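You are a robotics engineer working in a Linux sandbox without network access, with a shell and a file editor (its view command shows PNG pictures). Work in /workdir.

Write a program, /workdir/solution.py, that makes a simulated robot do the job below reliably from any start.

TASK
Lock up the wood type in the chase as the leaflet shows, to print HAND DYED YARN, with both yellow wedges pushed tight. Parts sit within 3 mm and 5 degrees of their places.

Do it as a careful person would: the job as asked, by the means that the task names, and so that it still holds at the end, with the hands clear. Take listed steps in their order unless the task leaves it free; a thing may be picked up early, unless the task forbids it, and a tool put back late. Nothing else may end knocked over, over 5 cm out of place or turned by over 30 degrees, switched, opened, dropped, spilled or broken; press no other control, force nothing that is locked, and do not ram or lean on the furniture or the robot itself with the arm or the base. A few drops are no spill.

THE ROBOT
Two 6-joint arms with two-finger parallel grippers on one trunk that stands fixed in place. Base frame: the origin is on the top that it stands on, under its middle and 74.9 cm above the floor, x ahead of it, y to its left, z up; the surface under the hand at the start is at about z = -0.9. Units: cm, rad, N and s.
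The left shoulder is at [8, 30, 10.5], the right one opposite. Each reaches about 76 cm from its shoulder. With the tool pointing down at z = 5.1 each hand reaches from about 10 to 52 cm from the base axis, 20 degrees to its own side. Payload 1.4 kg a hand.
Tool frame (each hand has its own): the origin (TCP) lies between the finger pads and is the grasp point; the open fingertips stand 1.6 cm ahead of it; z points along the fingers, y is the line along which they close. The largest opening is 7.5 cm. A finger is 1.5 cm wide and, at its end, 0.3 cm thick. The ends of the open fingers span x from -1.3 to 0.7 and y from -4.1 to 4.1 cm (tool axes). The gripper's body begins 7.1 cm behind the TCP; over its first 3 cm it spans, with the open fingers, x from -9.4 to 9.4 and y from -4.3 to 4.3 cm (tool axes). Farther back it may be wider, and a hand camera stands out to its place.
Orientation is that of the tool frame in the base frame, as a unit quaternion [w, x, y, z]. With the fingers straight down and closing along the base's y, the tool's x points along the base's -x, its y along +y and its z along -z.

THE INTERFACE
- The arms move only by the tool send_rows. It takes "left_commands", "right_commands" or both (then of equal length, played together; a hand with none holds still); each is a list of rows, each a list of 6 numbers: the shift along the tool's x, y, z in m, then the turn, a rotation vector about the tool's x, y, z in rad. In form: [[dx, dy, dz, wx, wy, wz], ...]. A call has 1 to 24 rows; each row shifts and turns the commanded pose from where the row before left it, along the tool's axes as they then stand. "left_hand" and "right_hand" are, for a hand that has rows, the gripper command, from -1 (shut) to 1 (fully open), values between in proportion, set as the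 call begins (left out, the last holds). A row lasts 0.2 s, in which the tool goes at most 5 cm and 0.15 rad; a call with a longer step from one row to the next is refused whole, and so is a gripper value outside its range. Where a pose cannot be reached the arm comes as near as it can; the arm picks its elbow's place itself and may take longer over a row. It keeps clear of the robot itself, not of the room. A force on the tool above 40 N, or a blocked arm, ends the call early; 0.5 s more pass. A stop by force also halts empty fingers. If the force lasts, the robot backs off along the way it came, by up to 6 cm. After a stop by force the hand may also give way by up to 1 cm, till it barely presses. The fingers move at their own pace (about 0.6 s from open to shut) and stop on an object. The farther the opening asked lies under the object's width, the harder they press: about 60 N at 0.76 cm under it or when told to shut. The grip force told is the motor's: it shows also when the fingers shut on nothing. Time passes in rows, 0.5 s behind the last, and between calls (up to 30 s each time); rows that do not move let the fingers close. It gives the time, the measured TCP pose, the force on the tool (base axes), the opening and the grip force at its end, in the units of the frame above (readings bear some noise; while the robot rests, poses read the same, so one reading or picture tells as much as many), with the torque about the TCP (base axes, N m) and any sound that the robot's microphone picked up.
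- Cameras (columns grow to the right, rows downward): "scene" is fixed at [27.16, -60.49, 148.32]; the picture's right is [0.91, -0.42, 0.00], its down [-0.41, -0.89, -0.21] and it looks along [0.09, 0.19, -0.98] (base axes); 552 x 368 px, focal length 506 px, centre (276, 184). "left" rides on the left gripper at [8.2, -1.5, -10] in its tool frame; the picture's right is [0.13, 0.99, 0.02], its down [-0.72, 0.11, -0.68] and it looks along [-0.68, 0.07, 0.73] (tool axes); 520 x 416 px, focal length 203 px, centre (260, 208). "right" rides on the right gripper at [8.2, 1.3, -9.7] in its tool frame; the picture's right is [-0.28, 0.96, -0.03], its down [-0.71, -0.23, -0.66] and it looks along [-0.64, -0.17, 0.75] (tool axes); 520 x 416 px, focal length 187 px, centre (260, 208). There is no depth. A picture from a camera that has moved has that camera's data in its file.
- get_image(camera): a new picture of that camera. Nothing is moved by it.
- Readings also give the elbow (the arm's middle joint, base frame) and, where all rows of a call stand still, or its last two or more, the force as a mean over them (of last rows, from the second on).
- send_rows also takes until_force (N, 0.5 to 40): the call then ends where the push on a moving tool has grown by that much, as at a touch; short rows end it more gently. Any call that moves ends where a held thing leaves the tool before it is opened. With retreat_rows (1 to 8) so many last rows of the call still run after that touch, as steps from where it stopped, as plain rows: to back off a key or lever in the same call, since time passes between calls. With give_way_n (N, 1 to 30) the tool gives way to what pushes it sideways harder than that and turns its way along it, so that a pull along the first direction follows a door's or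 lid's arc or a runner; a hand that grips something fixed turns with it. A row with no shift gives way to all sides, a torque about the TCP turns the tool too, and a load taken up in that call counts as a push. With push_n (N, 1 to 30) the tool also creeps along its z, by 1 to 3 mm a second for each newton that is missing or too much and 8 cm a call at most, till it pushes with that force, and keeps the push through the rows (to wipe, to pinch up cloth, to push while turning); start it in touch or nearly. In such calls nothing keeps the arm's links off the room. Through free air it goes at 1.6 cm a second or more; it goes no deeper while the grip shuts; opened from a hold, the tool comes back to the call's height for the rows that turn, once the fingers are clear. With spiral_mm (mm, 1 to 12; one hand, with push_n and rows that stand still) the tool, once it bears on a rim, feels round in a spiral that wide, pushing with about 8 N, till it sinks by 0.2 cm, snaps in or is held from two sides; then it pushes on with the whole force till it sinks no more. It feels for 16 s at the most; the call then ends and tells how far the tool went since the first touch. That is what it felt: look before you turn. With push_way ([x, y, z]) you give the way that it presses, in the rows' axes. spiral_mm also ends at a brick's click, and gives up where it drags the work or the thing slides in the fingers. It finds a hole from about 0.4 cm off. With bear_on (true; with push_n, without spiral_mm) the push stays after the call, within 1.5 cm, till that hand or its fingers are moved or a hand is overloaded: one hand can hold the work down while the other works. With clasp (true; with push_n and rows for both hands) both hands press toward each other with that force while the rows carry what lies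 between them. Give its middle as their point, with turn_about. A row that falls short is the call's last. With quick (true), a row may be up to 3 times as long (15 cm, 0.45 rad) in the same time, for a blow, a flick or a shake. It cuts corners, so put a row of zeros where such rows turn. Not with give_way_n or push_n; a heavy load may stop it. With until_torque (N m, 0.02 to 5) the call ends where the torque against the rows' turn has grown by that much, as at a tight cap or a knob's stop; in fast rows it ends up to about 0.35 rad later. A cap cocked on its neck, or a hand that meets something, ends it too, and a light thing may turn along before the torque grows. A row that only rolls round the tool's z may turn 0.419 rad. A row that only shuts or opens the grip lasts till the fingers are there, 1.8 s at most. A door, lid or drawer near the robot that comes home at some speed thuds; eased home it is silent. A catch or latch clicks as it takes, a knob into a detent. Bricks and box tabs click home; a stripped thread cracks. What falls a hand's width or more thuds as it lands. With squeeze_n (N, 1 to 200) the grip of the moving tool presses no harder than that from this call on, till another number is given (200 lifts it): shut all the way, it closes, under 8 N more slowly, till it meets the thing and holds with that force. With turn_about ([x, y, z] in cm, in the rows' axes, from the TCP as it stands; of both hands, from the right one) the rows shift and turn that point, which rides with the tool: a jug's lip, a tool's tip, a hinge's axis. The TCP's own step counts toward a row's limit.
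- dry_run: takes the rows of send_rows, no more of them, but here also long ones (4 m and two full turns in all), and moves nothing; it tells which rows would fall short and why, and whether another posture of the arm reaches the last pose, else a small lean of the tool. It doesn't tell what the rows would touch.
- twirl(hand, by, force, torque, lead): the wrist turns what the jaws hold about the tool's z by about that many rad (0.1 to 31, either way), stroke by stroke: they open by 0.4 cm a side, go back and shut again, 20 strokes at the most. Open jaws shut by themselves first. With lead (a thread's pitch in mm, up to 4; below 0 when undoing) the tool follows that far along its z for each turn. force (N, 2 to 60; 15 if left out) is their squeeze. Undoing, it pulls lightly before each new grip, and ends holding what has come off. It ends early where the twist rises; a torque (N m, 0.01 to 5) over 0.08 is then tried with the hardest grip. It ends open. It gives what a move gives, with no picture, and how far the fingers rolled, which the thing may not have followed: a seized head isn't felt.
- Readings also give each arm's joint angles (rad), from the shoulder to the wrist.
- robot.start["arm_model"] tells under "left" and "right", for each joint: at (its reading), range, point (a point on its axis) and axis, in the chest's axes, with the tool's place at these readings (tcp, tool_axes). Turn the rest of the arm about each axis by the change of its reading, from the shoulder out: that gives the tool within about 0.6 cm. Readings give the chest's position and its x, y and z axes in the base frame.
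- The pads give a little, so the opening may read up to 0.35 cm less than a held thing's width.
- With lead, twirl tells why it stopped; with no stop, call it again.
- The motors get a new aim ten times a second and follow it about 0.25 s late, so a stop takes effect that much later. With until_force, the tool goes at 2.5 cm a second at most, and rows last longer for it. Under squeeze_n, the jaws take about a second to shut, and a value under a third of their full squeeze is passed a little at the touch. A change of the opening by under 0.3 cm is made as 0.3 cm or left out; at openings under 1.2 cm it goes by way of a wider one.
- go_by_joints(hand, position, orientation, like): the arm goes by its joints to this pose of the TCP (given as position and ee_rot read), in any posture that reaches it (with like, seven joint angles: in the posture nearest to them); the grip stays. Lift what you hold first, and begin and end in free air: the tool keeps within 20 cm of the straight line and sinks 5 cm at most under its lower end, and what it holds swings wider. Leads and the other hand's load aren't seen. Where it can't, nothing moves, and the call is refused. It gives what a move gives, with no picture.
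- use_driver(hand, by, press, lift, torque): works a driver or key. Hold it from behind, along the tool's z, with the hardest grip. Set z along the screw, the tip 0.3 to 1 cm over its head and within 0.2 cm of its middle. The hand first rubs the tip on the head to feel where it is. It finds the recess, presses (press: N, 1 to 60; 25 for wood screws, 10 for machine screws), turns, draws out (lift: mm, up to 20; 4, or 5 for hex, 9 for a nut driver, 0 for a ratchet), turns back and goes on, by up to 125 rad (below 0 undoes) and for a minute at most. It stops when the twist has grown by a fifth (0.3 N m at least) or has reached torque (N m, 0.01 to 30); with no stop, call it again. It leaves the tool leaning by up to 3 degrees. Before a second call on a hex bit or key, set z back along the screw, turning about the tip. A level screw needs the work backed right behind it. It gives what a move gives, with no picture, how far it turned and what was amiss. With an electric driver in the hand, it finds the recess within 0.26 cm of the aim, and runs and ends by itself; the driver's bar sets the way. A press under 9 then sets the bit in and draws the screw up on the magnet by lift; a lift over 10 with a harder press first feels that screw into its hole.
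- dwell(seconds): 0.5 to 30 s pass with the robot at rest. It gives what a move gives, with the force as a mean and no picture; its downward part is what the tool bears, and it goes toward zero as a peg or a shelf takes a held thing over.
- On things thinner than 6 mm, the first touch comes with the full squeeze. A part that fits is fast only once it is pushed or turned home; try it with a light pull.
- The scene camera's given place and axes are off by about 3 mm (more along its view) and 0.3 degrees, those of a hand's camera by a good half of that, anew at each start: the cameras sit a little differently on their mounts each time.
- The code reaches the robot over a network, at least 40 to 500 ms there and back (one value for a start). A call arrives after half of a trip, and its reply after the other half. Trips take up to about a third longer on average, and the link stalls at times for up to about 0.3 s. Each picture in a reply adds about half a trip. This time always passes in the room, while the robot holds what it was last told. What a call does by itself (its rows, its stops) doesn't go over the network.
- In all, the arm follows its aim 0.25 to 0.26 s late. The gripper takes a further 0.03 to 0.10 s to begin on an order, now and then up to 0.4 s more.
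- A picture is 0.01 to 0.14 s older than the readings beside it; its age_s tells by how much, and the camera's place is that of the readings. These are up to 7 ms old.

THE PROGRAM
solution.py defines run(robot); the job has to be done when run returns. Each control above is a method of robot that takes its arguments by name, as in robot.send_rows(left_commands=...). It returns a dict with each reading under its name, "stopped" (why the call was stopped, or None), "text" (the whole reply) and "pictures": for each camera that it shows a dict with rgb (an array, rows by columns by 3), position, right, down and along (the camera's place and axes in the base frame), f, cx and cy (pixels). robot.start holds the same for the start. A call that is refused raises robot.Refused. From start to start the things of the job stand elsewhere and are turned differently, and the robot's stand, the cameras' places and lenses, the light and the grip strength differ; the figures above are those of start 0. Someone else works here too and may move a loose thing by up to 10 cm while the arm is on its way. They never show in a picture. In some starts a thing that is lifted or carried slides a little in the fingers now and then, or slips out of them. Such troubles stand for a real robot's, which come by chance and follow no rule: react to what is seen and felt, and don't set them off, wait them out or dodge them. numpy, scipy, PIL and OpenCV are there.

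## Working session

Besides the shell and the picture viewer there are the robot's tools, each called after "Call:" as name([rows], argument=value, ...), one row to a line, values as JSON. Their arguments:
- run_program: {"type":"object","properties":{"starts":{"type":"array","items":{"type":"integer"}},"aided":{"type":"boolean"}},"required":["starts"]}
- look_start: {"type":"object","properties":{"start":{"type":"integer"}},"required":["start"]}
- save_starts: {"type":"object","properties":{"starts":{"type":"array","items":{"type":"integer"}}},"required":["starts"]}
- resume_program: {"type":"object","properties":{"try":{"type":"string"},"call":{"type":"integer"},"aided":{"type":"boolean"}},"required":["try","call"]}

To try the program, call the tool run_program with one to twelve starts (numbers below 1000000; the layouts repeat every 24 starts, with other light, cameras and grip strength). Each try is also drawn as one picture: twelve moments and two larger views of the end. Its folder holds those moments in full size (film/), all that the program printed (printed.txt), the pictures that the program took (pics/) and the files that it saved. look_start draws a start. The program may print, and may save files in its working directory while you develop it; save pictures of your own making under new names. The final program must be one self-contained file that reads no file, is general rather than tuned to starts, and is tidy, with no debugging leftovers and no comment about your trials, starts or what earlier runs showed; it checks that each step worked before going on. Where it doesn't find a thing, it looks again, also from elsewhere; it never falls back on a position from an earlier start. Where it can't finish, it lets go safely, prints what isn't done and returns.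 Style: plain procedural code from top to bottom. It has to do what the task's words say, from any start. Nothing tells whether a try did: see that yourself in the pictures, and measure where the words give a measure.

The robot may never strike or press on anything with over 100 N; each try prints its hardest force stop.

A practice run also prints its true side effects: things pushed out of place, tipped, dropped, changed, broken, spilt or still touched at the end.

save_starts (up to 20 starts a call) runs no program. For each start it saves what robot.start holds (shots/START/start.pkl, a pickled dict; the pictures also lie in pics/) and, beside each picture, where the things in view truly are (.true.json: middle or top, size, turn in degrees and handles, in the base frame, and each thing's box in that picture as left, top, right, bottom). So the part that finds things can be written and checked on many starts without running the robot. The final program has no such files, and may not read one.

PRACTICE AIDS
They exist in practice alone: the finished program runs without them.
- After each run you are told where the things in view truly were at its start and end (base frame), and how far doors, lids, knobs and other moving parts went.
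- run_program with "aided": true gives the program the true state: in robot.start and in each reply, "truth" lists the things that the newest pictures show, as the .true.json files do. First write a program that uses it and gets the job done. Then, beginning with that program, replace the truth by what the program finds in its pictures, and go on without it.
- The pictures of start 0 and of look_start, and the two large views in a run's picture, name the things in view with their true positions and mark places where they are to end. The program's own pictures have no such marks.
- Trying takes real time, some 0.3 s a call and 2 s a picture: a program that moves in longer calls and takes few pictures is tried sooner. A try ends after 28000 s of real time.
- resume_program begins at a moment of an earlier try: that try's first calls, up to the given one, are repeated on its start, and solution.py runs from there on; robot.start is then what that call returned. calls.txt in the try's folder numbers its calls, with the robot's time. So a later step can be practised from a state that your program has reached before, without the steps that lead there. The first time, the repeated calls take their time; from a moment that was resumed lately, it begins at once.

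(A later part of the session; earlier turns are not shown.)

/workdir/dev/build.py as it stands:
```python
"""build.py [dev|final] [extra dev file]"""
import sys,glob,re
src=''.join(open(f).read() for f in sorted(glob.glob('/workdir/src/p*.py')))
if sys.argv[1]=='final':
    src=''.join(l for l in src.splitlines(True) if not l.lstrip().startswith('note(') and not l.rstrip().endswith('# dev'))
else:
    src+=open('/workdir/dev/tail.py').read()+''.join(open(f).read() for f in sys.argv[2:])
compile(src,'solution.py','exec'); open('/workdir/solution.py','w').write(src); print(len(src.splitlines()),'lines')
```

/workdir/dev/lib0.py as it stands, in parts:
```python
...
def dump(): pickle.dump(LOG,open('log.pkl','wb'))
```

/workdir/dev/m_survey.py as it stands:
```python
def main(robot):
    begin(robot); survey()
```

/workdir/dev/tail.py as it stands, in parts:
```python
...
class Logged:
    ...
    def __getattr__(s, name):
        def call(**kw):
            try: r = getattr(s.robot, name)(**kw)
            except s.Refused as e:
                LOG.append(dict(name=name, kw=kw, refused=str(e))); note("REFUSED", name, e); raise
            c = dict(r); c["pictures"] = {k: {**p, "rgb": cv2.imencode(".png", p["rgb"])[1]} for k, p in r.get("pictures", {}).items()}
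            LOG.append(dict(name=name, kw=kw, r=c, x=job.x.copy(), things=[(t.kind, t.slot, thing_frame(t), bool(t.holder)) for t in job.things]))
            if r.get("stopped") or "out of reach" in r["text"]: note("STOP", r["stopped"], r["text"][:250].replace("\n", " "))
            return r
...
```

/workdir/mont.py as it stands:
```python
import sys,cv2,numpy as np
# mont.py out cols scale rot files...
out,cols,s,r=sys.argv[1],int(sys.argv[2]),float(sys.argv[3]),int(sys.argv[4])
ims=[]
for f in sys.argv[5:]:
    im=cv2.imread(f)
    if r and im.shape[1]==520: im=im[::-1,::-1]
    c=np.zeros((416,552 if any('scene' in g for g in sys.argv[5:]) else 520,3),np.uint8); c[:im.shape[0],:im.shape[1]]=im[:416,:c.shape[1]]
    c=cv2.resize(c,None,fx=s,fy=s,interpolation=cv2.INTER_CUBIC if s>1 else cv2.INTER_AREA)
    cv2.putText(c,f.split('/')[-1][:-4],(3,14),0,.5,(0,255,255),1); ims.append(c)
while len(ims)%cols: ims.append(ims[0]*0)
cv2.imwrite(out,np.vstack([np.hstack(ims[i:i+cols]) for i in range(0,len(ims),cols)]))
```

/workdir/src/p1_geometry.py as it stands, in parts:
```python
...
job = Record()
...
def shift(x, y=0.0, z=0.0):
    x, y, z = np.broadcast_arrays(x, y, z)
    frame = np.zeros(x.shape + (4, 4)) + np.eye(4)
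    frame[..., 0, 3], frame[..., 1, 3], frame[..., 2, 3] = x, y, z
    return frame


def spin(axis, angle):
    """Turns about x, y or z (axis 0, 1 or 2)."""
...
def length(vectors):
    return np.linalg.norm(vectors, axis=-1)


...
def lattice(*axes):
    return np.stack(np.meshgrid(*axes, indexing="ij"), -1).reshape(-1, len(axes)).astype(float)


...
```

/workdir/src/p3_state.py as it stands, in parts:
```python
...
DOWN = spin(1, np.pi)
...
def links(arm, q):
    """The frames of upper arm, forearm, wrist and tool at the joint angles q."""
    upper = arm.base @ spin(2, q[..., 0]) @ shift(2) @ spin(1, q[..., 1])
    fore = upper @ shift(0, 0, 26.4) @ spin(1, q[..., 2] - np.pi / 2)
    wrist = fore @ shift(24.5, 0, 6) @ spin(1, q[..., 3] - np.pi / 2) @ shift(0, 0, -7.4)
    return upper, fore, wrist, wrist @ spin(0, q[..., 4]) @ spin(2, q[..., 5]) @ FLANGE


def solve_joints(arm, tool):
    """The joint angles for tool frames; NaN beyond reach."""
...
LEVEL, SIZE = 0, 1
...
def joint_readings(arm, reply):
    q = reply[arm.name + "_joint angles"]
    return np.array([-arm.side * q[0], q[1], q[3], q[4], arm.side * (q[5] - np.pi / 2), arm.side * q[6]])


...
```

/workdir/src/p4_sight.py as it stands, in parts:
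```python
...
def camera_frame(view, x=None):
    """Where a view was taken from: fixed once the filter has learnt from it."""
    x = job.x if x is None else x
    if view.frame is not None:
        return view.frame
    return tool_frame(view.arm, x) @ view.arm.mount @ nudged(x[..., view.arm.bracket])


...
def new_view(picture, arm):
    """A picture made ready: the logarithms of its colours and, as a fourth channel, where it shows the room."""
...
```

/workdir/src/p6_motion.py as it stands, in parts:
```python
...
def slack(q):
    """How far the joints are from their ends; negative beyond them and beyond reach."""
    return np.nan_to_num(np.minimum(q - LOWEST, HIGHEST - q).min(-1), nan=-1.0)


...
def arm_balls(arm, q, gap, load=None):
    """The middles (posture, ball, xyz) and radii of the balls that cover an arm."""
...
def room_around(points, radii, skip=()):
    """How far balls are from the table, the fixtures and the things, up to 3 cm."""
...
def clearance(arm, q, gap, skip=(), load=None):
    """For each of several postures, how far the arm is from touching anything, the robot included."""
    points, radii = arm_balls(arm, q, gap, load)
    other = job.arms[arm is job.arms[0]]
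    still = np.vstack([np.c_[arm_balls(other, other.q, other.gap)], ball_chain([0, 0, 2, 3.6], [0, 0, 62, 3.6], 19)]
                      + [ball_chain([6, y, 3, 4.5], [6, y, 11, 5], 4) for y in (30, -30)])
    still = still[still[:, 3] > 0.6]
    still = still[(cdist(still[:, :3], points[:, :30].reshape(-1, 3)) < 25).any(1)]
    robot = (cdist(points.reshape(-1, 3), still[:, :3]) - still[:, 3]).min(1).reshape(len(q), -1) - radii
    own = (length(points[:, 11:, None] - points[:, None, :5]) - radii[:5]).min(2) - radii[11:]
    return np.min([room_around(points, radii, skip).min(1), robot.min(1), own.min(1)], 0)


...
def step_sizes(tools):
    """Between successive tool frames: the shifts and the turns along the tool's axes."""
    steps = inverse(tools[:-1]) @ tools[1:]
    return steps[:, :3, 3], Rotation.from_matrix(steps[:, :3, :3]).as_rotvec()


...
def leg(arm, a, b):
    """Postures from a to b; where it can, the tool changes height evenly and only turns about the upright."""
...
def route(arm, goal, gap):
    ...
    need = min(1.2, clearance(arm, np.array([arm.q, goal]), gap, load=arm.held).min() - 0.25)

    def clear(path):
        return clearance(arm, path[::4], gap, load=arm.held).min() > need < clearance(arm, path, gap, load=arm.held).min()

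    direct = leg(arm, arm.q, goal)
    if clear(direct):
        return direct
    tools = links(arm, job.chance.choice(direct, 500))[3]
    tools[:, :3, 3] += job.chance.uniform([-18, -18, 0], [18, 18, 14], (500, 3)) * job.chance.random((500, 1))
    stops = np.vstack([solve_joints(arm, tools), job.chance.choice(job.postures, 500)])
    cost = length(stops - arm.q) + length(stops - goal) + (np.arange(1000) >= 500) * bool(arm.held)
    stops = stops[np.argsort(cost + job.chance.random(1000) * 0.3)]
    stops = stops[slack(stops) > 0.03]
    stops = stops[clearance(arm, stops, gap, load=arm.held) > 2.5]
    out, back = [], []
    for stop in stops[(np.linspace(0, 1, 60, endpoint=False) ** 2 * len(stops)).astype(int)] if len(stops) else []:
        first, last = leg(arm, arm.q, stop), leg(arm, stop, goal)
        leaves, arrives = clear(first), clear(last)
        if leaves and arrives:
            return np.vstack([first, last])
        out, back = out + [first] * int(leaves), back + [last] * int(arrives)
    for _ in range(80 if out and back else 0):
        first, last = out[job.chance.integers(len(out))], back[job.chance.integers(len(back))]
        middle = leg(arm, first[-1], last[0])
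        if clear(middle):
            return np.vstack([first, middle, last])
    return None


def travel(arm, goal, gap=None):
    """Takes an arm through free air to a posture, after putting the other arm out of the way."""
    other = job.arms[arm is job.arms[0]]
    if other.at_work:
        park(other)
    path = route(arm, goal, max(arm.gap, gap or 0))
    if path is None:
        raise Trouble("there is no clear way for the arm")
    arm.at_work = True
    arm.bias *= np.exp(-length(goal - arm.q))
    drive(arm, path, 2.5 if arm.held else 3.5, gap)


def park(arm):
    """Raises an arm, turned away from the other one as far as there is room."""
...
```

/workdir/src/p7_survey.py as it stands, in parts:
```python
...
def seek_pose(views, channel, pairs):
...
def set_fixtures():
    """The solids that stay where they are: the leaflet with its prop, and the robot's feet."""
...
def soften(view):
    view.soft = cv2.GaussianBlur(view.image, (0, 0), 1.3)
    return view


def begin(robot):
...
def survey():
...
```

Call:
run_program(starts=[0,2], aided=true)

```text
start 0: the program ran to its end; ended at 1 s after 1 calls; force stops 0; side effects: none; picture: runs/013_start0/film.png
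truly, at the start (base frame, cm): iron chase middle [44.9, -22.7, 0.0], turned -31.0 degrees; letter n block middle [66.8, -18.4, 0.3], turned -104.0 degrees; letter a block middle [42.6, -3.5, 0.3], turned 3.0 degrees; letter h block middle [35.4, -7.1, 0.3], turned 16.0 degrees; furniture strip middle [57.6, -28.7, 0.0], turned 60.0 degrees; letter d block middle [31.1, -36.2, 0.3], turned -168.0 degrees; letter e block middle [63.8, -51.5, 0.3], turned 160.0 degrees; letter y block middle [34.2, 0.5, 0.3], turned -32.0 degrees; letter d block middle [13.4, 2.3, 0.3], turned 54.0 degrees; furniture strip middle [36.1, -44.9, 0.0], turned 42.0 degrees; letter n block middle [10.6, -15.4, 0.3], turned 86.0 degrees; letter r block middle [20.5, -38.3, 0.3], turned 10.0 degrees; letter a block middle [28.7, -13.4, 0.3], turned 54.0 degrees; letter y block middle [76.2, -25.7, 0.3], turned -38.0 degrees; dark taper stick middle [63.6, -33.3, 0.0], turned 54.0 degrees; red taper stick middle [77.7, -38.7, 0.0], turned 51.0 degrees
truly, at the end (base frame, cm): iron chase middle [44.9, -22.7, 0.0], turned -31.0 degrees; letter n block middle [66.8, -18.4, 0.3], turned -104.0 degrees; letter a block middle [42.6, -3.5, 0.3], turned 3.0 degrees; letter h block middle [35.4, -7.1, 0.3], turned 16.0 degrees; furniture strip middle [57.6, -28.7, 0.0], turned 60.0 degrees; letter d block middle [31.1, -36.2, 0.3], turned -168.0 degrees; letter e block middle [63.8, -51.5, 0.3], turned 160.0 degrees; letter y block middle [34.2, 0.5, 0.3], turned -32.0 degrees; letter d block middle [13.4, 2.3, 0.3], turned 54.0 degrees; furniture strip middle [36.1, -44.9, 0.0], turned 42.0 degrees; letter n block middle [10.6, -15.4, 0.3], turned 86.0 degrees; letter r block middle [20.5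, -38.3, 0.3], turned 10.0 degrees; letter a block middle [28.7, -13.4, 0.3], turned 54.0 degrees; letter y block middle [76.2, -25.7, 0.3], turned -38.0 degrees; dark taper stick middle [63.6, -33.3, 0.0], turned 54.0 degrees; red taper stick middle [77.7, -38.7, 0.0], turned 51.0 degrees
CRASH Trouble('there is no posture to look from')
calls 1 real 2 cpu 2

start 2: the program ran to its end; ended at 1 s after 1 calls; force stops 0; side effects: none; picture: runs/013_start2/film.png
truly, at the start (base frame, cm): iron chase middle [31.4, 4.7, 0.1], turned -98.0 degrees; letter d block middle [32.8, 31.2, 0.4], turned -92.0 degrees; letter n block middle [48.1, 9.4, 0.4], turned -60.0 degrees; letter a block middle [53.2, 32.2, 0.4], turned 171.0 degrees; letter h block middle [44.6, -8.9, 0.4], turned 36.0 degrees; furniture strip middle [14.9, -9.6, 0.1], turned 2.0 degrees; letter d block middle [20.3, 25.8, 0.4], turned -100.0 degrees; letter e block middle [26.2, 25.3, 0.4], turned -3.0 degrees; letter y block middle [33.9, 23.8, 0.4], turned -91.0 degrees; letter d block middle [1.4, -17.9, 0.4], turned -61.0 degrees; furniture strip middle [22.8, -20.1, 0.1], turned 166.0 degrees; letter n block middle [47.4, 26.0, 0.4], turned -12.0 degrees; letter r block middle [46.3, 2.5, 0.4], turned 79.0 degrees; letter a block middle [28.8, 37.7, 0.4], turned -168.0 degrees; letter y block middle [10.0, 10.0, 0.4], turned -144.0 degrees; dark taper stick middle [31.1, -13.7, 0.1], turned 172.0 degrees
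truly, at the end (base frame, cm): iron chase middle [31.4, 4.7, 0.1], turned -98.0 degrees; letter d block middle [32.8, 31.2, 0.4], turned -92.0 degrees; letter n block middle [48.1, 9.4, 0.4], turned -60.0 degrees; letter a block middle [53.2, 32.2, 0.4], turned 171.0 degrees; letter h block middle [44.6, -8.9, 0.4], turned 36.0 degrees; furniture strip middle [14.9, -9.6, 0.1], turned 2.0 degrees; letter d block middle [20.3, 25.8, 0.4], turned -100.0 degrees; letter e block middle [26.2, 25.3, 0.4], turned -3.0 degrees; letter y block middle [33.9, 23.8, 0.4], turned -91.0 degrees; letter d block middle [1.4, -17.9, 0.4], turned -61.0 degrees; furniture strip middle [22.8, -20.1, 0.1], turned 166.0 degrees; letter n block middle [47.4, 26.0, 0.4], turned -12.0 degrees; letter r block middle [46.3, 2.5, 0.4], turned 79.0 degrees; letter a block middle [28.8, 37.7, 0.4], turned -168.0 degrees; letter y block middle [10.0, 10.0, 0.4], turned -144.0 degrees; dark taper stick middle [31.1, -13.7, 0.1], turned 172.0 degrees
CRASH Trouble('there is no posture to look from')
calls 1 real 2 cpu 2
```

```bash
cd /workdir && cat runs/013_start0/notes.txt | head -12; cat > /tmp/a.py <<'E'
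exec(open('dev/h.py').read())
st,L=pickle.load(open('runs/013_start0/log.pkl','rb')); begin(Record(start=st))
v=[soften(new_view(st['pictures']['scene'],None))]; job.leaflet=seek_pose(v,2,leaflet_pairs); set_fixtures()
arm=job.arms[1]
postures = np.vstack([arm.q,lattice(arm.side * np.array([0.7, 0.4, 0.1, -0.3]), [-0.4, -0.1], [1.2], [1.3], [0], [0])])
print(clearance(arm,postures,7.5)); print(links(arm,postures)[3][:,:3,3])
p,r=arm_balls(arm,postures,7.5); print(room_around(p,r).min(1)); own = (length(p[:, 11:, None] - p[:, None, :5]) - r[:5]).min(2) - r[11:]; print(own.min(1))
E
python /tmp/a.py
```

```text
1 leaflet [57.95 -6.15  5.67  1.04] chase [ 46.25 -23.85   1.04   1.08]
1 Traceback (most recent call last):
  File "solution.py", line 1173, in run
    try: (globals().get("main") or plain_run)(Logged(robot))
         ~~~~~~~~~~~~~~~~~~~~~~~~~~~~~~~~~~~~^^^^^^^^^^^^^^^
  File "solution.py", line 1179, in main
    begin(robot); survey()
                  ~~~~~~^^
  File "solution.py", line 1144, in survey
    for view, unseen in sweep(chase[:2], 50):
                        ~~~~~^^^^^^^^^^^^^^^
  File "solution.py", line 1109, in sweep
[-2.28 -3.98 -3.37 -3.98 -3.37 -3.98 -3.37 -3.98 -3.37]
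[[ 39.46 -29.42  12.5 ]
 [ 24.08 -45.23  40.24]
 [ 30.07 -50.27  32.52]
 [ 27.77 -39.2   40.24]
 [ 34.98 -42.25  32.52]
 [ 29.52 -32.36  40.24]
 [ 37.31 -33.14  32.52]
 [ 28.58 -23.02  40.24]
 [ 36.06 -20.7   32.52]]
[3. 3. 3. 3. 3. 3. 3. 3. 3.]
[ 8.44 11.49 11.49 11.49 11.49 11.49 11.49 11.49 11.49]
```

```bash
cd /workdir && python - <<'E'
p='/workdir/src/p6_motion.py'; s=open(p).read()
s=s.replace("robot.min(1), own.min(1)], 0)","robot[:, 2:].min(1), own.min(1)], 0)")
open(p,'w').write(s)
E
cat >> dev/h.py <<'E'
def note(*a): print(*[f"{v:.2f}" if isinstance(v, float) else v for v in a])
def load(run):
    st,L=pickle.load(open(glob.glob(f'/workdir/runs/{run}')[0]+'/log.pkl','rb')); return st,L
def pic(l):
    k,p=next(iter(l['r']['pictures'].items())); return {**p,'rgb':cv2.imdecode(p['rgb'],1)}
class Stub:
    """kinematics only"""
    class Refused(Exception): pass
    def __init__(s,start): s.start=start; s.r={k:v for k,v in start.items()}; s.r.update(stopped=None,text=''); s.rows=0; s.calls=0
    def setq(s,arm,q): s.r[arm.name+'_joint angles']=[-arm.side*q[0],q[1],0,q[2],q[3],np.pi/2+arm.side*q[4],arm.side*q[5]]
    def get_image(s,camera): return dict(pictures={camera:s.start['pictures'][camera]},text='')
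    def send_rows(s,**kw):
        s.calls+=1
        for arm in job.arms:
            if arm.name+'_commands' in kw:
                T=links(arm,arm.aim)[3]; rows=np.array(kw[arm.name+'_commands']); s.rows+=len(rows)
                assert len(rows)<=24 and length(rows[:,:3]).max()<.05 and length(rows[:,3:]).max()<.15 and np.isfinite(rows).all()
                for r in rows:
                    S=shift(*r[:3]*100); S[:3,:3]=Rotation.from_rotvec(r[3:]).as_matrix(); T=T@S
                s.setq(arm,solve_joints(arm,T))
                if arm.name+'_hand' in kw: s.r[arm.name+'_finger_gap']=s.gap(arm,3.75*(kw[arm.name+'_hand']+1))
        return dict(s.r)
    def gap(s,arm,g): return g
E
cat > /tmp/a.py <<'E'
exec(open('dev/h.py').read())
take_in=lambda v:setattr(v,'frame',camera_frame(v)); discover_letters=lambda v:0; note=lambda *a:(print(*a) if 'fail' in a[0] else None)
for s in range(int(sys.argv[1]),24,2):
    st=pickle.load(open(f'shots/{s}/start.pkl','rb')); t=time.time()
    begin(Stub(st)); survey(); print(s,job.robot.calls,job.robot.rows,''.join(v.arm.name[0] for v in job.views),'%.0f s'%(time.time()-t))
E
python /tmp/a.py 0 & python /tmp/a.py 1; wait
```

```text
1 32 529 rrrrrrrrrrrrrrrrrrrrrr 3 s
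3 37 600 rrrrrrrrrrrrrrlllllllr 2 s
5 33 564 lllllllrrrrrrrrllllllr 2 s
7 31 550 llllllllllllllllllllll 2 s
look failed there is no clear way for the arm
look failed there is no clear way for the arm
look failed there is no clear way for the arm
look failed there is no clear way for the arm
look failed there is no clear way for the arm
look failed there is no clear way for the arm
9 34 589 lllllllllllrrrrrrrrrrr 5 s
11 32 529 lllllrrrrrrrrrrrrrrrrr 2 s
13 30 477 rrrrrrrrrrrrrrrrrrrrrr 2 s
15 31 541 rrrrrrrrrrrrrrrrrrrrrr 3 s
17 28 492 rrrrrrrrrrrrrrrrrrrrrr 2 s
look failed there is no clear way for the arm
look failed there is no clear way for the arm
look failed there is no clear way for the arm
look failed there is no clear way for the arm
look failed there is no clear way for the arm
look failed there is no clear way for the arm
look failed there is no clear way for the arm
look failed there is no clear way for the arm
look failed there is no clear way for the arm
0 29 486 rrrrrrrrrrrrrrrrrrrrrr 2 s
2 29 482 llllllllllllllllllllll 2 s
look failed there is no clear way for the arm
4 33 531 rrrrrrrrrrrrrrrrrrrrrr 3 s
6 35 579 llllllllllllllllllllll 2 s
8 29 516 rrrrrrrrrrrrrrrrrrrrrr 2 s
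10 33 530 rrrrrrrrrrrrrrrrrrrrrr 2 s
12 29 519 llllllllllllllllllllll 2 s
14 27 458 rrrrrrrrrrrrrrrrrrrrrr 2 s
16 31 552 rrrrrrrrrrrrrrrllllrrr 3 s
18 35 612 rrrrrrrrrrrrrrrrrrrrrr 3 s
20 29 494 rrrrrrrrrrrrrrrrrrrrrr 2 s
look failed there is no clear way for the arm
look failed there is no clear way for the arm
look failed there is no clear way for the arm
look failed there is no clear way for the arm
look failed there is no clear way for the arm
look failed there is no clear way for the arm
look failed there is no clear way for the arm
look failed there is no clear way for the arm
look failed there is no clear way for the arm
look failed there is no clear way for the armTraceback (most recent call last):
  File "/tmp/a.py", line 5, in <module>
    begin(Stub(st)); survey(); print(s,job.robot.calls,job.robot.rows,''.join(v.arm.name[0] for v in job.views),'%.0f s'%(time.time()-t))
                     ~~~~~~^^
  File "/workdir/src/p7_survey.py", line 258, in survey
    for view, unseen in sweep(chase[:2], 50):
                        ~~~~~^^^^^^^^^^^^^^^
  File "/workdir/src/p7_survey.py", line 223, in sweep
    view = look_from_best([(arm, postures, quality @ unseen) for arm, postures, quality in options])
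  File "/workdir/src/p7_survey.py", line 205, in look_from_best
    raise Trouble("there is no posture to look from")
Trouble: there is no posture to look from
Traceback (most recent call last):
  File "/tmp/a.py", line 5, in <module>
    begin(Stub(st)); survey(); print(s,job.robot.calls,job.robot.rows,''.join(v.arm.name[0] for v in job.views),'%.0f s'%(time.time()-t))
                     ~~~~~~^^
  File "/workdir/src/p7_survey.py", line 258, in survey
    for view, unseen in sweep(chase[:2], 50):
                        ~~~~~^^^^^^^^^^^^^^^
  File "/workdir/src/p7_survey.py", line 223, in sweep
    view = look_from_best([(arm, postures, quality @ unseen) for arm, postures, quality in options])
  File "/workdir/src/p7_survey.py", line 205, in look_from_best
    raise Trouble("there is no posture to look from")
Trouble: there is no posture to look from
```

```bash
cd /workdir && python - <<'E'
p='/workdir/src/p6_motion.py'; s=open(p).read()
a=s.index("    tools = links(arm, job.chance.choice(direct, 500))[3]"); b=s.index("def travel(")
s=s[:a]+'''    tools = links(arm, job.chance.choice(direct, 500))[3]
    tools[:, :3, 3] += job.chance.uniform([-18, -18, 0], [18, 18, 14], (500, 3)) * job.chance.random((500, 1))
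    tucked = job.chance.choice(direct, 200)
    tucked[:, 1:4] = job.chance.uniform([-1.0, 1.5, 1.0], [0.0, 2.4, 1.5], (200, 3))
    stops = np.vstack([solve_joints(arm, tools), tucked, job.chance.choice(job.postures, 300)])
    cost = length(stops - arm.q) + length(stops - goal) + (np.arange(1000) >= 500) * bool(arm.held)
    stops = stops[np.argsort(cost + job.chance.random(1000) * 0.3)]
    stops = stops[slack(stops) > 0.03]
    stops = stops[clearance(arm, stops, gap, load=arm.held) > 2.5]
    trees = [arm.q[None]], [goal[None]]
    for stop in stops[np.unique((np.linspace(0, 1, 100, endpoint=False) ** 2 * len(stops)).astype(int))[:len(stops)]]:
        reached = []
        for tree in trees:
            for path in [tree[0]] + sorted(tree[1:], key=lambda path: length(path[-1] - stop) + len(path) / 60)[:2]:
                onward = leg(arm, path[-1], stop)
                if clear(onward):
                    tree.append(np.vstack([path, onward]))
                    reached.append(tree[-1])
                    break
        if len(reached) == 2:
            return np.vstack([reached[0], reached[1][::-1]])
    return None


'''+s[b:]
open(p,'w').write(s)
E
sed -i 's/note=lambda \*a:(print(\*a) if/note=lambda *a:(print("F",end="") if/' /tmp/a.py; (python /tmp/a.py 0 & python /tmp/a.py 1; wait) 2>&1 | grep -v "^ " | cut -c1-100 | paste - -
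```

```text
0 29 486 rrrrrrrrrrrrrrrrrrrrrr 3 s	2 29 482 llllllllllllllllllllll 3 s
4 31 516 rrrrrrrrrrrrrrrrrrrrrr 3 s	6 35 576 llllllllllllllllllllll 3 s
8 29 517 rrrrrrrrrrrrrrrrrrrrrr 2 s	10 33 534 rrrrrrrrrrrrrrrrrrrrrr 2 s
12 28 504 llllllllllllllllllllll 2 s	14 27 458 rrrrrrrrrrrrrrrrrrrrrr 2 s
16 32 557 rrrrrrrrrrrrrrrllllrrr 3 s	18 34 583 rrrrrrrrrrrrrrrrrrrrrr 3 s
20 29 494 rrrrrrrrrrrrrrrrrrrrrr 2 s	FFF22 36 569 llllllrrrrrrrrrrrrrrrr 5 s
1 32 527 rrrrrrrrrrrrrrrrrrrrrr 3 s	3 36 594 rrrrrrrrrrrrrrlllllllr 2 s
5 33 564 lllllllrrrrrrrrllllllr 3 s	7 31 537 llllllllllllllllllllll 3 s
9 33 547 lllllllllllrrrrrrrrrrr 3 s	11 32 531 lllllrrrrrrrrrrrrrrrrr 2 s
13 30 476 rrrrrrrrrrrrrrrrrrrrrr 3 s	15 31 521 rrrrrrrrrrrrrrrrrrrrrr 3 s
17 28 492 rrrrrrrrrrrrrrrrrrrrrr 2 s	FFFFF19 33 577 lllllllllrrrrrllllllll 7 s
21 38 633 rrrrrrrrrrrrrrrrrrrrrr 4 s	23 35 577 rrrrrrrrrrrrllllllllll 2 s
```

```bash
cd /workdir && python dev/build.py dev dev/m_survey.py
```

```text
1181 lines
```

Call:
run_program(starts=[0,2,7], aided=true)

```text
start 0: the program ran to its end; ended at 173 s after 55 calls; force stops 0; side effects: none; picture: runs/014_start0/film.png
truly, at the start (base frame, cm): iron chase middle [44.9, -22.7, 0.0], turned -31.0 degrees; letter n block middle [66.8, -18.4, 0.3], turned -104.0 degrees; letter a block middle [42.6, -3.5, 0.3], turned 3.0 degrees; letter h block middle [35.4, -7.1, 0.3], turned 16.0 degrees; furniture strip middle [57.6, -28.7, 0.0], turned 60.0 degrees; letter d block middle [31.1, -36.2, 0.3], turned -168.0 degrees; letter e block middle [63.8, -51.5, 0.3], turned 160.0 degrees; letter y block middle [34.2, 0.5, 0.3], turned -32.0 degrees; letter d block middle [13.4, 2.3, 0.3], turned 54.0 degrees; furniture strip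 middle [36.1, -44.9, 0.0], turned 42.0 degrees; letter n block middle [10.6, -15.4, 0.3], turned 86.0 degrees; letter r block middle [20.5, -38.3, 0.3], turned 10.0 degrees; letter a block middle [28.7, -13.4, 0.3], turned 54.0 degrees; letter y block middle [76.2, -25.7, 0.3], turned -38.0 degrees; dark taper stick middle [63.6, -33.3, 0.0], turned 54.0 degrees; red taper stick middle [77.7, -38.7, 0.0], turned 51.0 degrees
truly, at the end (base frame, cm): iron chase middle [44.9, -22.7, 0.0], turned -31.0 degrees; letter n block middle [66.8, -18.4, 0.3], turned -104.0 degrees; letter a block middle [42.6, -3.5, 0.3], turned 3.0 degrees; letter h block middle [35.4, -7.1, 0.3], turned 16.0 degrees; furniture strip middle [57.6, -28.7, 0.0], turned 60.0 degrees; letter d block middle [31.1, -36.2, 0.3], turned -168.0 degrees; letter e block middle [63.8, -51.5, 0.3], turned 160.0 degrees; letter y block middle [34.2, 0.5, 0.3], turned -32.0 degrees; letter d block middle [13.4, 2.3, 0.3], turned 54.0 degrees; furniture strip middle [36.1, -44.9, 0.0], turned 42.0 degrees; letter n block middle [10.6, -15.4, 0.3], turned 86.0 degrees; letter r block middle [20.5, -38.3, 0.3], turned 10.0 degrees; letter a block middle [28.7, -13.4, 0.3], turned 54.0 degrees; letter y block middle [76.2, -25.7, 0.3], turned -38.0 degrees; dark taper stick middle [63.6, -33.3, 0.0], turned 54.0 degrees; red taper stick middle [77.7, -38.7, 0.0], turned 51.0 degrees
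calls 55 real 139 cpu 38

start 2: the program ran to its end; ended at 161 s after 53 calls; force stops 0; side effects: none; picture: runs/014_start2/film.png
truly, at the start (base frame, cm): iron chase middle [31.4, 4.7, 0.1], turned -98.0 degrees; letter d block middle [32.8, 31.2, 0.4], turned -92.0 degrees; letter n block middle [48.1, 9.4, 0.4], turned -60.0 degrees; letter a block middle [53.2, 32.2, 0.4], turned 171.0 degrees; letter h block middle [44.6, -8.9, 0.4], turned 36.0 degrees; furniture strip middle [14.9, -9.6, 0.1], turned 2.0 degrees; letter d block middle [20.3, 25.8, 0.4], turned -100.0 degrees; letter e block middle [26.2, 25.3, 0.4], turned -3.0 degrees; letter y block middle [33.9, 23.8, 0.4], turned -91.0 degrees; letter d block middle [1.4, -17.9, 0.4], turned -61.0 degrees; furniture strip middle [22.8, -20.1, 0.1], turned 166.0 degrees; letter n block middle [47.4, 26.0, 0.4], turned -12.0 degrees; letter r block middle [46.3, 2.5, 0.4], turned 79.0 degrees; letter a block middle [28.8, 37.7, 0.4], turned -168.0 degrees; letter y block middle [10.0, 10.0, 0.4], turned -144.0 degrees; dark taper stick middle [31.1, -13.7, 0.1], turned 172.0 degrees
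truly, at the end (base frame, cm): iron chase middle [31.4, 4.7, 0.1], turned -98.0 degrees; letter d block middle [32.8, 31.2, 0.4], turned -92.0 degrees; letter n block middle [48.1, 9.4, 0.4], turned -60.0 degrees; letter a block middle [53.2, 32.2, 0.4], turned 171.0 degrees; letter h block middle [44.6, -8.9, 0.4], turned 36.0 degrees; furniture strip middle [14.9, -9.6, 0.1], turned 2.0 degrees; letter d block middle [20.3, 25.8, 0.4], turned -100.0 degrees; letter e block middle [26.2, 25.3, 0.4], turned -3.0 degrees; letter y block middle [33.9, 23.8, 0.4], turned -91.0 degrees; letter d block middle [1.4, -17.9, 0.4], turned -61.0 degrees; furniture strip middle [22.8, -20.1, 0.1], turned 166.0 degrees; letter n block middle [47.4, 26.0, 0.4], turned -12.0 degrees; letter r block middle [46.3, 2.5, 0.4], turned 79.0 degrees; letter a block middle [28.8, 37.7, 0.4], turned -168.0 degrees; letter y block middle [5.7, 7.2, 0.4], turned -143.0 degrees; dark taper stick middle [31.1, -13.7, 0.1], turned 172.0 degrees
calls 53 real 134 cpu 39

start 7: the program ran to its end; ended at 168 s after 53 calls; force stops 0; side effects: none; picture: runs/014_start7/film.png
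truly, at the start (base frame, cm): iron chase middle [41.0, -19.7, 0.9], turned -38.0 degrees; letter d block middle [81.5, -21.2, 1.2], turned 28.0 degrees; letter n block middle [33.2, 1.0, 1.2], turned 123.0 degrees; letter h block middle [24.2, -37.8, 1.2], turned -104.0 degrees; furniture strip middle [56.8, -30.4, 0.9], turned -120.0 degrees; letter e block middle [14.7, -19.6, 1.2], turned -29.0 degrees; letter y block middle [0.2, -14.5, 1.2], turned 81.0 degrees; letter d block middle [22.1, 13.3, 1.2], turned -22.0 degrees; furniture strip middle [78.5, -38.0, 0.9], turned 63.0 degrees; letter n block middle [33.6, -46.2, 1.2], turned 37.0 degrees; letter r block middle [15.5, -4.5, 1.2], turned 110.0 degrees; letter a block middle [13.8, 9.5, 1.2], turned -67.0 degrees; letter y block middle [27.1, -9.9, 1.2], turned 169.0 degrees; dark taper stick middle [32.7, -34.8, 0.9], turned -24.0 degrees; red taper stick middle [63.1, -56.3, 0.9], turned 153.0 degrees; wedge quoin middle [63.3, -17.0, 1.0], turned -50.0 degrees
truly, at the end (base frame, cm): iron chase middle [41.0, -19.7, 0.9], turned -38.0 degrees; letter d block middle [81.5, -21.2, 1.2], turned 28.0 degrees; letter n block middle [33.2, 1.0, 1.2], turned 123.0 degrees; letter a block middle [17.8, -29.6, 1.2], turned 110.0 degrees; letter h block middle [24.2, -37.8, 1.2], turned -104.0 degrees; furniture strip middle [56.8, -30.4, 0.9], turned -120.0 degrees; letter d block middle [21.1, -21.1, 1.2], turned -174.0 degrees; letter e block middle [14.7, -19.6, 1.2], turned -29.0 degrees; letter y block middle [0.2, -14.5, 1.2], turned 81.0 degrees; letter d block middle [22.1, 13.3, 1.2], turned -22.0 degrees; furniture strip middle [78.5, -38.0, 0.9], turned 63.0 degrees; letter n block middle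 [33.6, -46.2, 1.2], turned 37.0 degrees; letter r block middle [15.5, -4.5, 1.2], turned 110.0 degrees; letter a block middle [13.8, 9.5, 1.2], turned -67.0 degrees; letter y block middle [27.1, -9.9, 1.2], turned 169.0 degrees; dark taper stick middle [32.7, -34.8, 0.9], turned -24.0 degrees
calls 53 real 137 cpu 38
```

```bash
cd /workdir && for s in 0 2 7; do cat runs/014_start$s/notes.txt | sed 's/^[0-9]* //' | paste -s -d'|' | sed 's/right/r/g; s/left/l/g'; done; ls runs/014_start2/pics | head -8; python mont.py v/a.png 5 .6 1 $(ls runs/014_start7/pics/*.png | tail -23 | head -20)
```

```text
leaflet [57.95 -6.15  5.67  1.04] chase [ 45.   -22.85   5.74   1.01]|r 0.87 AAHNSY|r 0.77 AADHNRSY|r 0.69 AADEHNRSY|r 0.61 AADDEHNNRSY|r 0.53 AADDEHNNRSY|r 0.48 AADDEHNNRSYY|r 0.44 AADDEHNNRSYY|r 0.40 AADDEHNNRSYY|STOP None clock: 68.0 l_position: [23.93, 45.08, 40.37] l_ee_rot: [0.47, -0.298, 0.813, 0.17] l_wrist_force: [-0.9, 0.8, 0.9] l_wrist_torque: [-0.01, 0.02, -0.01] l_finger_gap: 7.49 l_gripper_force: 0.1 l_joint angles: [-0.702, -0.407, 0.0|look failed the arm fell short|r 0.36 AADDEHNNRSYY|r 0.33 AADDEHNNRSYY|r 0.30 AADDEHNNRSYY|r 0.27 AADDEHNNRSYY|r 0.25 AADDEHNNRSYY|r 0.23 AADDEHNNRSYY|r 0.21 AADDEHNNRSYY|r 0.19 AADDEHNNRSYY|r 0.18 AADDEHNNRSYY|r 0.16 AADDEHNNRSYY|r 0.15 AADDEHNNRSYY|r 0.14 AADDEHNNRSYY|r 0.13 AADDEHNNRSYY|r 0.12 AADDEHNNRSYY
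leaflet [50.9   0.9   4.56  1.09] chase [31.15  4.85  4.58  1.01]|l 0.85 DENORY|l 0.71 DEHNORYY|l 0.63 AADEHNNOORYY|l 0.56 AADEHNNOORYY|l 0.48 AADEHNNOORYY|l 0.44 AADEHNNOORYY|l 0.38 AADEHNNOORYY|l 0.34 AADEHNNOORYY|l 0.31 AADEHNNOORYYY|l 0.26 AADEHNNOORYYY|l 0.24 AADDEHNNOORYYYY|l 0.22 AADDEHNNOORYYYY|l 0.20 AADDEHNNOORYYYY|l 0.18 AADDEHNNOORYYYY|l 0.16 AADDEHNNOORYYYY|l 0.15 AADDEHNNOORYYYY|l 0.14 AADDEHNNOORYYYY|l 0.13 AADDEHNNOORYYYY|l 0.12 AADDEHNNOORYYYY|l 0.11 AADDEHNNOORYYYY|l 0.10 AADDEHNNOORYYYY|l 0.10 AADDEHNNOORYYYY
leaflet [48.4  -0.55  5.7   0.96] chase [ 42.1  -19.9    5.62   1.04]|r 0.86 |r 0.74 HN|r 0.64 HHNORSY|r 0.57 HHNORSY|r 0.51 ADHHNORSY|r 0.46 ADHHNORSY|r 0.41 AADDHHNORSYY|r 0.38 AADDDHHNORSYY|r 0.34 AADDDHHNORSYY|r 0.31 AADDDEHHNORSYY|r 0.28 AADDDEHHNORSYY|r 0.25 AADDDEHHNORSYY|r 0.23 AADDDEHHNORSYY|r 0.21 AADDDEHHNORSYY|r 0.20 AADDDEHHNORSYY|r 0.18 AADDDEHHNORSYY|r 0.17 AADDDEHHNORSYY|r 0.16 AADDDEHHNORSYY|r 0.15 AADDDEHHNORSYY|r 0.14 AADDDEHHNORSYY|r 0.13 AADDDEHHNORSYY|r 0.12 AADDDEHHNORSYY
000_left.json
000_left.png
000_right.json
000_right.png
000_scene.json
000_scene.png
004_scene.json
004_scene.png
```

View /workdir/v/a.png

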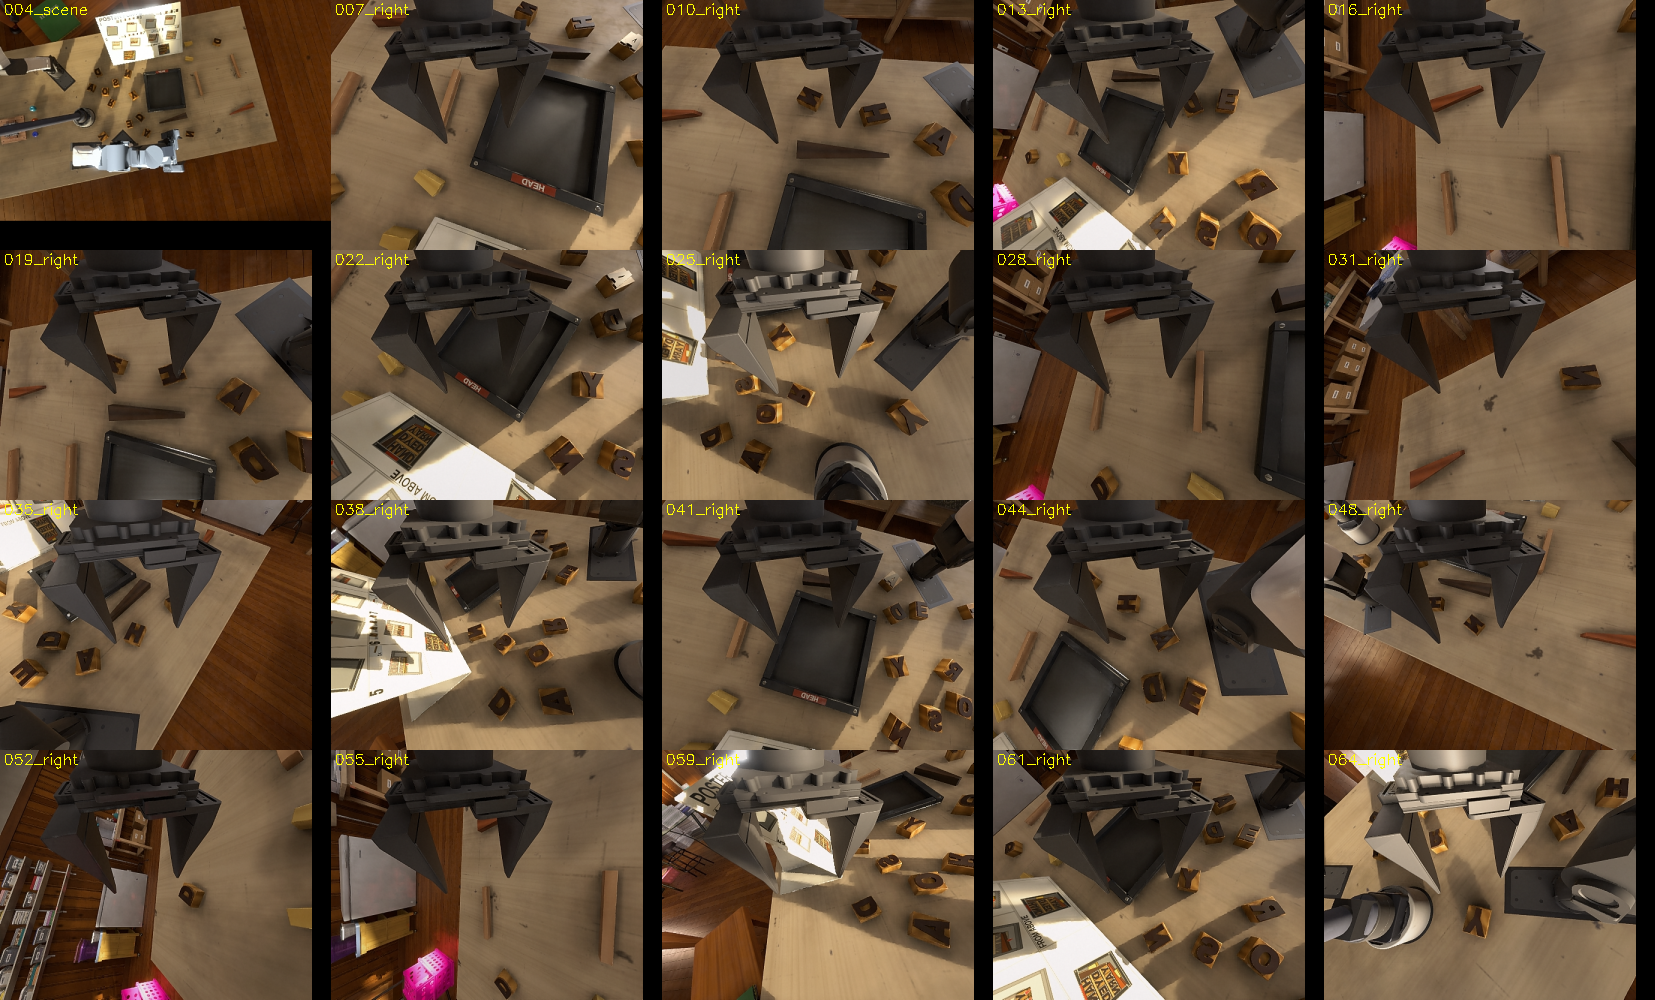

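```bash
cd /workdir && sed -i 's/r\["text"\]\[:250\]/r["text"][-420:]/' dev/tail.py && cat > /tmp/a.py <<'E'
exec(open('dev/h.py').read())
st,L=load('014_start0'); begin(Record(start=st)); arm=job.arms[1]; job.leaflet=np.array([57.95,-6.15,5.67,1.04]); set_fixtures(); job.arms[0].q=joint_readings(job.arms[0],L[1]['r'])
T=links(arm,arm.q)[3]
for i,l in enumerate(L):
    if 'right_commands' in l['kw']:
        Q=[]
        for r in np.array(l['kw']['right_commands']):
            S=shift(*r[:3]*100); S[:3,:3]=Rotation.from_rotvec(r[3:]).as_matrix(); T=T@S; Q.append(solve_joints(arm,T))
        Q=np.array(Q)
        if 'out of reach' in l['r']['text']:
            print(i,l['r']['text'][-500:]); print(np.c_[Q,links(arm,Q)[3][:,:3,3],clearance(arm,Q,7.5)]); print(joint_readings(arm,l['r'])); print(L[i+1]['kw'],L[i+1]['r']['right_position']); break
        print(np.degrees(Q[-1]-joint_readings(arm,l['r'])),len(Q),l['r']['clock'],list(l['r']['pictures']))
E
python /tmp/a.py
```

```text
[ 0.4   0.4   0.17 -0.23  0.01 -0.17] 18 9.4 []
[-0.01  0.03 -0.07  0.06  0.27  0.11] 23 16.1 []
[-0.08 -0.24  0.03  0.06 -0.02 -0.13] 12 21.4 []
[-0.03  0.19 -0.12 -0.21  0.26  0.01] 14 26.8 []
[ 0.04  0.08 -0.31  0.14 -0.23  0.2 ] 21 33.6 []
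[-0.16  0.35 -0.31  0.16 -0.14  0.18] 20 40.2 []
[-0.04  0.26 -0.25 -0.45 -0.04  0.08] 21 46.9 []
[-0.08  0.35 -0.03  0.1  -0.22  0.16] 22 53.9 []
[-0.33  0.32 -0.58  0.66 -0.64  0.62] 14 59.3 []
[-0.16 -0.17  0.01  0.02 -0.28  0.2 ] 13 62.6 []
20 4]
right_wrist_torque: [0.05, -0.03, 0.05]
right_finger_gap: 7.49
right_gripper_force: 0.1
right_joint angles: [1.056, -0.517, 0.0, 2.417, 1.243, 1.895, -1.817]
right_elbow: [0.6, -39.61, 33.53]
right hand out of reach, approached as far as the arm can: row 15 (row 15: the arm would meet the robot's body; short by 0.4 cm and 0.017 rad)
right joints allow a turn about the tool's z of: [4.363, 0.0]
chest position: [0.01, -0.01, 10.48]
chest axes: [[1.0, 0.0, 0.0], [0.0, 1.0, 0.0], [0.0, 0.0, 1.0]]
[[ -0.27   0.24   1.54   1.44  -0.44   1.89  35.09 -49.34  16.18   3.  ]
 [ -0.22   0.22   1.58   1.43  -0.44   1.89  35.35 -47.74  15.93   3.  ]
 [ -0.15   0.17   1.64   1.4   -0.43   1.88  35.59 -45.33  15.54   3.  ]
 [ -0.05   0.12   1.72   1.37  -0.42   1.88  35.6  -42.1   15.     3.  ]
 [  0.06   0.06   1.81   1.34  -0.41   1.87  35.27 -38.9   14.44   3.  ]
 [  0.17   0.     1.89   1.31  -0.4    1.86  34.56 -35.75  13.86   3.  ]
 [  0.28  -0.06   1.97   1.29  -0.39   1.86  33.47 -32.73  13.24   3.  ]
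 [  0.4   -0.13   2.05   1.26  -0.38   1.85  32.01 -29.89  12.59   3.  ]
 [  0.53  -0.2    2.13   1.24  -0.37   1.84  30.26 -27.4   11.93   3.  ]
 [  0.65  -0.27   2.2    1.23  -0.35   1.84  28.32 -25.33  11.27   3.  ]
 [  0.77  -0.34   2.28   1.22  -0.34   1.83  26.26 -23.68  10.61   3.  ]
 [  0.9   -0.42   2.35   1.22  -0.33   1.82  24.15 -22.45   9.95   3.  ]
 [  0.99  -0.48   2.39   1.25  -0.32   1.82  22.33 -22.18   9.44   3.  ]
 [  1.05  -0.52   2.43   1.25  -0.32   1.81  21.33 -21.88   9.1    2.39]
 [  1.08  -0.54   2.44   1.25  -0.31   1.81  20.84 -21.76   8.94   1.96]
 [  1.08  -0.54   2.44   1.25  -0.31   1.81  20.84 -21.76   8.94   1.96]
 [  1.08  -0.54   2.44   1.25  -0.31   1.81  20.84 -21.76   8.94   1.96]
 [  1.08  -0.54   2.44   1.25  -0.31   1.81  20.84 -21.76   8.94   1.96]
 [  1.08  -0.53   2.43   1.24  -0.32   1.82  21.22 -21.47   9.1    2.4 ]]
[ 1.06 -0.52  2.42  1.24 -0.32  1.82]
{'hand': 'right', 'position': [21.611277968037697, -21.434086389837574, 12.379705389270594], 'orientation': [0.06047916718979602, 0.9780232389563529, -0.13204456675905044, 0.14958959451368325]} [21.66, -21.51, 12.02]
```

```bash
cd /workdir && cat > dev/m_dry.py <<'E'
def main(robot):
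    begin(robot); survey()
    for arm in job.arms: park(arm)
    rng=np.random.default_rng(1); D=[]
    for k in range(420):
        arm=job.arms[k%2]; c=[arm.base[:2,3],arm.base[:2,3],arm.base[:2,3],np.zeros(2),np.zeros(2),arm.base[:2,3]*[1,-1]][(k//2)%6]
        for _ in range(3000):
            a=rng.uniform(-np.pi,np.pi); u=np.array([np.cos(a),np.sin(a)]); z=rng.choice([1.2,1.2,rng.uniform(1,25)])
            R=spin(0,rng.normal()*.35)@spin(1,rng.normal()*.35)@spin(2,rng.uniform(-np.pi,np.pi))@DOWN
            r=np.arange(30,2,-.7); Q=solve_joints(arm,shift(c[0]+u[0]*r,c[1]+u[1]*r,z)@R)
            n=np.argmin(np.r_[slack(Q)>.02,False])
            if n<16 or abs(np.diff(Q[:n],axis=0)).max()>.3: continue
            things,fx,job.things,job.fixtures=job.things,job.fixtures,[],job.fixtures[:0]; lv=job.x[LEVEL]; job.x[LEVEL]=-30
            cl=clearance(arm,Q[:n],7.5); job.things,job.fixtures=things,fx; job.x[LEVEL]=lv
            if cl.min()>2.5: continue
            n=min(n,np.argmax(np.r_[cl<-1.5,True]))
            if n>=16: break
        else: continue
        Q=Q[n-16:n]; mid=arm.q.copy(); mid[0]=Q[0,0]
        Q=np.vstack([np.linspace(arm.q,Q[0],9)[:-1],Q]); s,t=step_sizes(links(arm,np.vstack([arm.aim,Q[1:]]))[3])
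        try: D.append((arm.name,Q[1:],robot.robot.dry_run(**{arm.name+'_commands':np.c_[s/100,t].tolist()})['text']))
        except robot.Refused as e: pass
    pickle.dump((D,[a.q for a in job.arms]),open('dry.pkl','wb'))
E
python dev/build.py dev dev/m_dry.py
```

```text
1202 lines
```

Call:
run_program(starts=[12], aided=true)

```text
start 12: the program ran to its end; ended at 212 s after 476 calls; force stops 0; side effects: none; picture: runs/015_start12/film.png
truly, at the start (base frame, cm): iron chase middle [44.6, 26.6, 0.8], turned -140.0 degrees; letter d block middle [67.0, 53.6, 1.1], turned 159.0 degrees; letter n block middle [60.0, 64.4, 1.1], turned -147.0 degrees; letter a block middle [32.7, 15.9, 1.1], turned -56.0 degrees; letter h block middle [48.7, 3.8, 1.1], turned -20.0 degrees; furniture strip middle [68.6, 34.2, 0.8], turned 49.0 degrees; letter d block middle [25.2, 25.6, 1.1], turned 81.0 degrees; letter e block middle [13.1, 11.0, 1.1], turned 132.0 degrees; letter y block middle [18.8, -7.8, 1.1], turned 161.0 degrees; letter d block middle [51.8, 47.8, 1.1], turned 156.0 degrees; furniture strip middle [64.8, 20.3, 0.8], turned -138.0 degrees; letter n block middle [36.5, -0.4, 1.1], turned 60.0 degrees; letter r block middle [18.3, 23.5, 1.1], turned -60.0 degrees; letter a block middle [31.4, 36.5, 1.1], turned -20.0 degrees; letter y block middle [25.4, 4.2, 1.1], turned 75.0 degrees; dark taper stick middle [62.8, 41.5, 0.8], turned -128.0 degrees
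truly, at the end (base frame, cm): iron chase middle [44.6, 26.6, 0.8], turned -140.0 degrees; letter d block middle [67.0, 53.6, 1.1], turned 159.0 degrees; letter n block middle [60.0, 64.4, 1.1], turned -147.0 degrees; letter a block middle [32.7, 15.9, 1.1], turned -56.0 degrees; letter h block middle [48.7, 3.8, 1.1], turned -20.0 degrees; furniture strip middle [68.6, 34.2, 0.8], turned 49.0 degrees; letter d block middle [25.2, 25.6, 1.1], turned 81.0 degrees; letter e block middle [13.1, 11.0, 1.1], turned 132.0 degrees; letter y block middle [18.8, -7.8, 1.1], turned 161.0 degrees; letter d block middle [51.8, 47.8, 1.1], turned 156.0 degrees; furniture strip middle [64.8, 20.3, 0.8], turned -138.0 degrees; letter n block middle [36.5, -0.4, 1.1], turned 60.0 degrees; letter r block middle [18.3, 23.5, 1.1], turned -60.0 degrees; letter a block middle [31.4, 36.5, 1.1], turned -20.0 degrees; letter y block middle [25.4, 4.2, 1.1], turned 75.0 degrees; dark taper stick middle [62.8, 41.5, 0.8], turned -128.0 degrees
calls 56 real 210 cpu 41
```

```bash
cd /workdir && cat > /tmp/a.py <<'E'
exec(open('dev/h.py').read())
import re,collections
D,qs=pickle.load(open('runs/015_start12/dry.pkl','rb'))
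for d in D[:4]: print(d[2][:400])
print(collections.Counter(m for d in D for m in re.findall(r'row \d+: ([^;)]*)',d[2])))
E
python /tmp/a.py
```

```text
left hand would fall short: row 19, 20, 21, 22, 23 (row 19: the arm would meet the robot's body; short by 0.5 cm and 0.0 rad; no clear posture reaches the last pose from here)
right hand would fall short: row 19, 20, 21, 22, 23 (row 19: the arm would meet the robot's body; short by 0.9 cm and 0.0 rad; no clear posture reaches the last pose from here)
every row is in reach
right hand would fall short: row 20, 21, 22, 23 (row 20: the arm would meet the robot's body; short by 0.8 cm and 0.0 rad; no clear posture reaches the last pose from here)
Counter({"the arm would meet the robot's body": 328, 'the arm would meet the other arm': 25})
```

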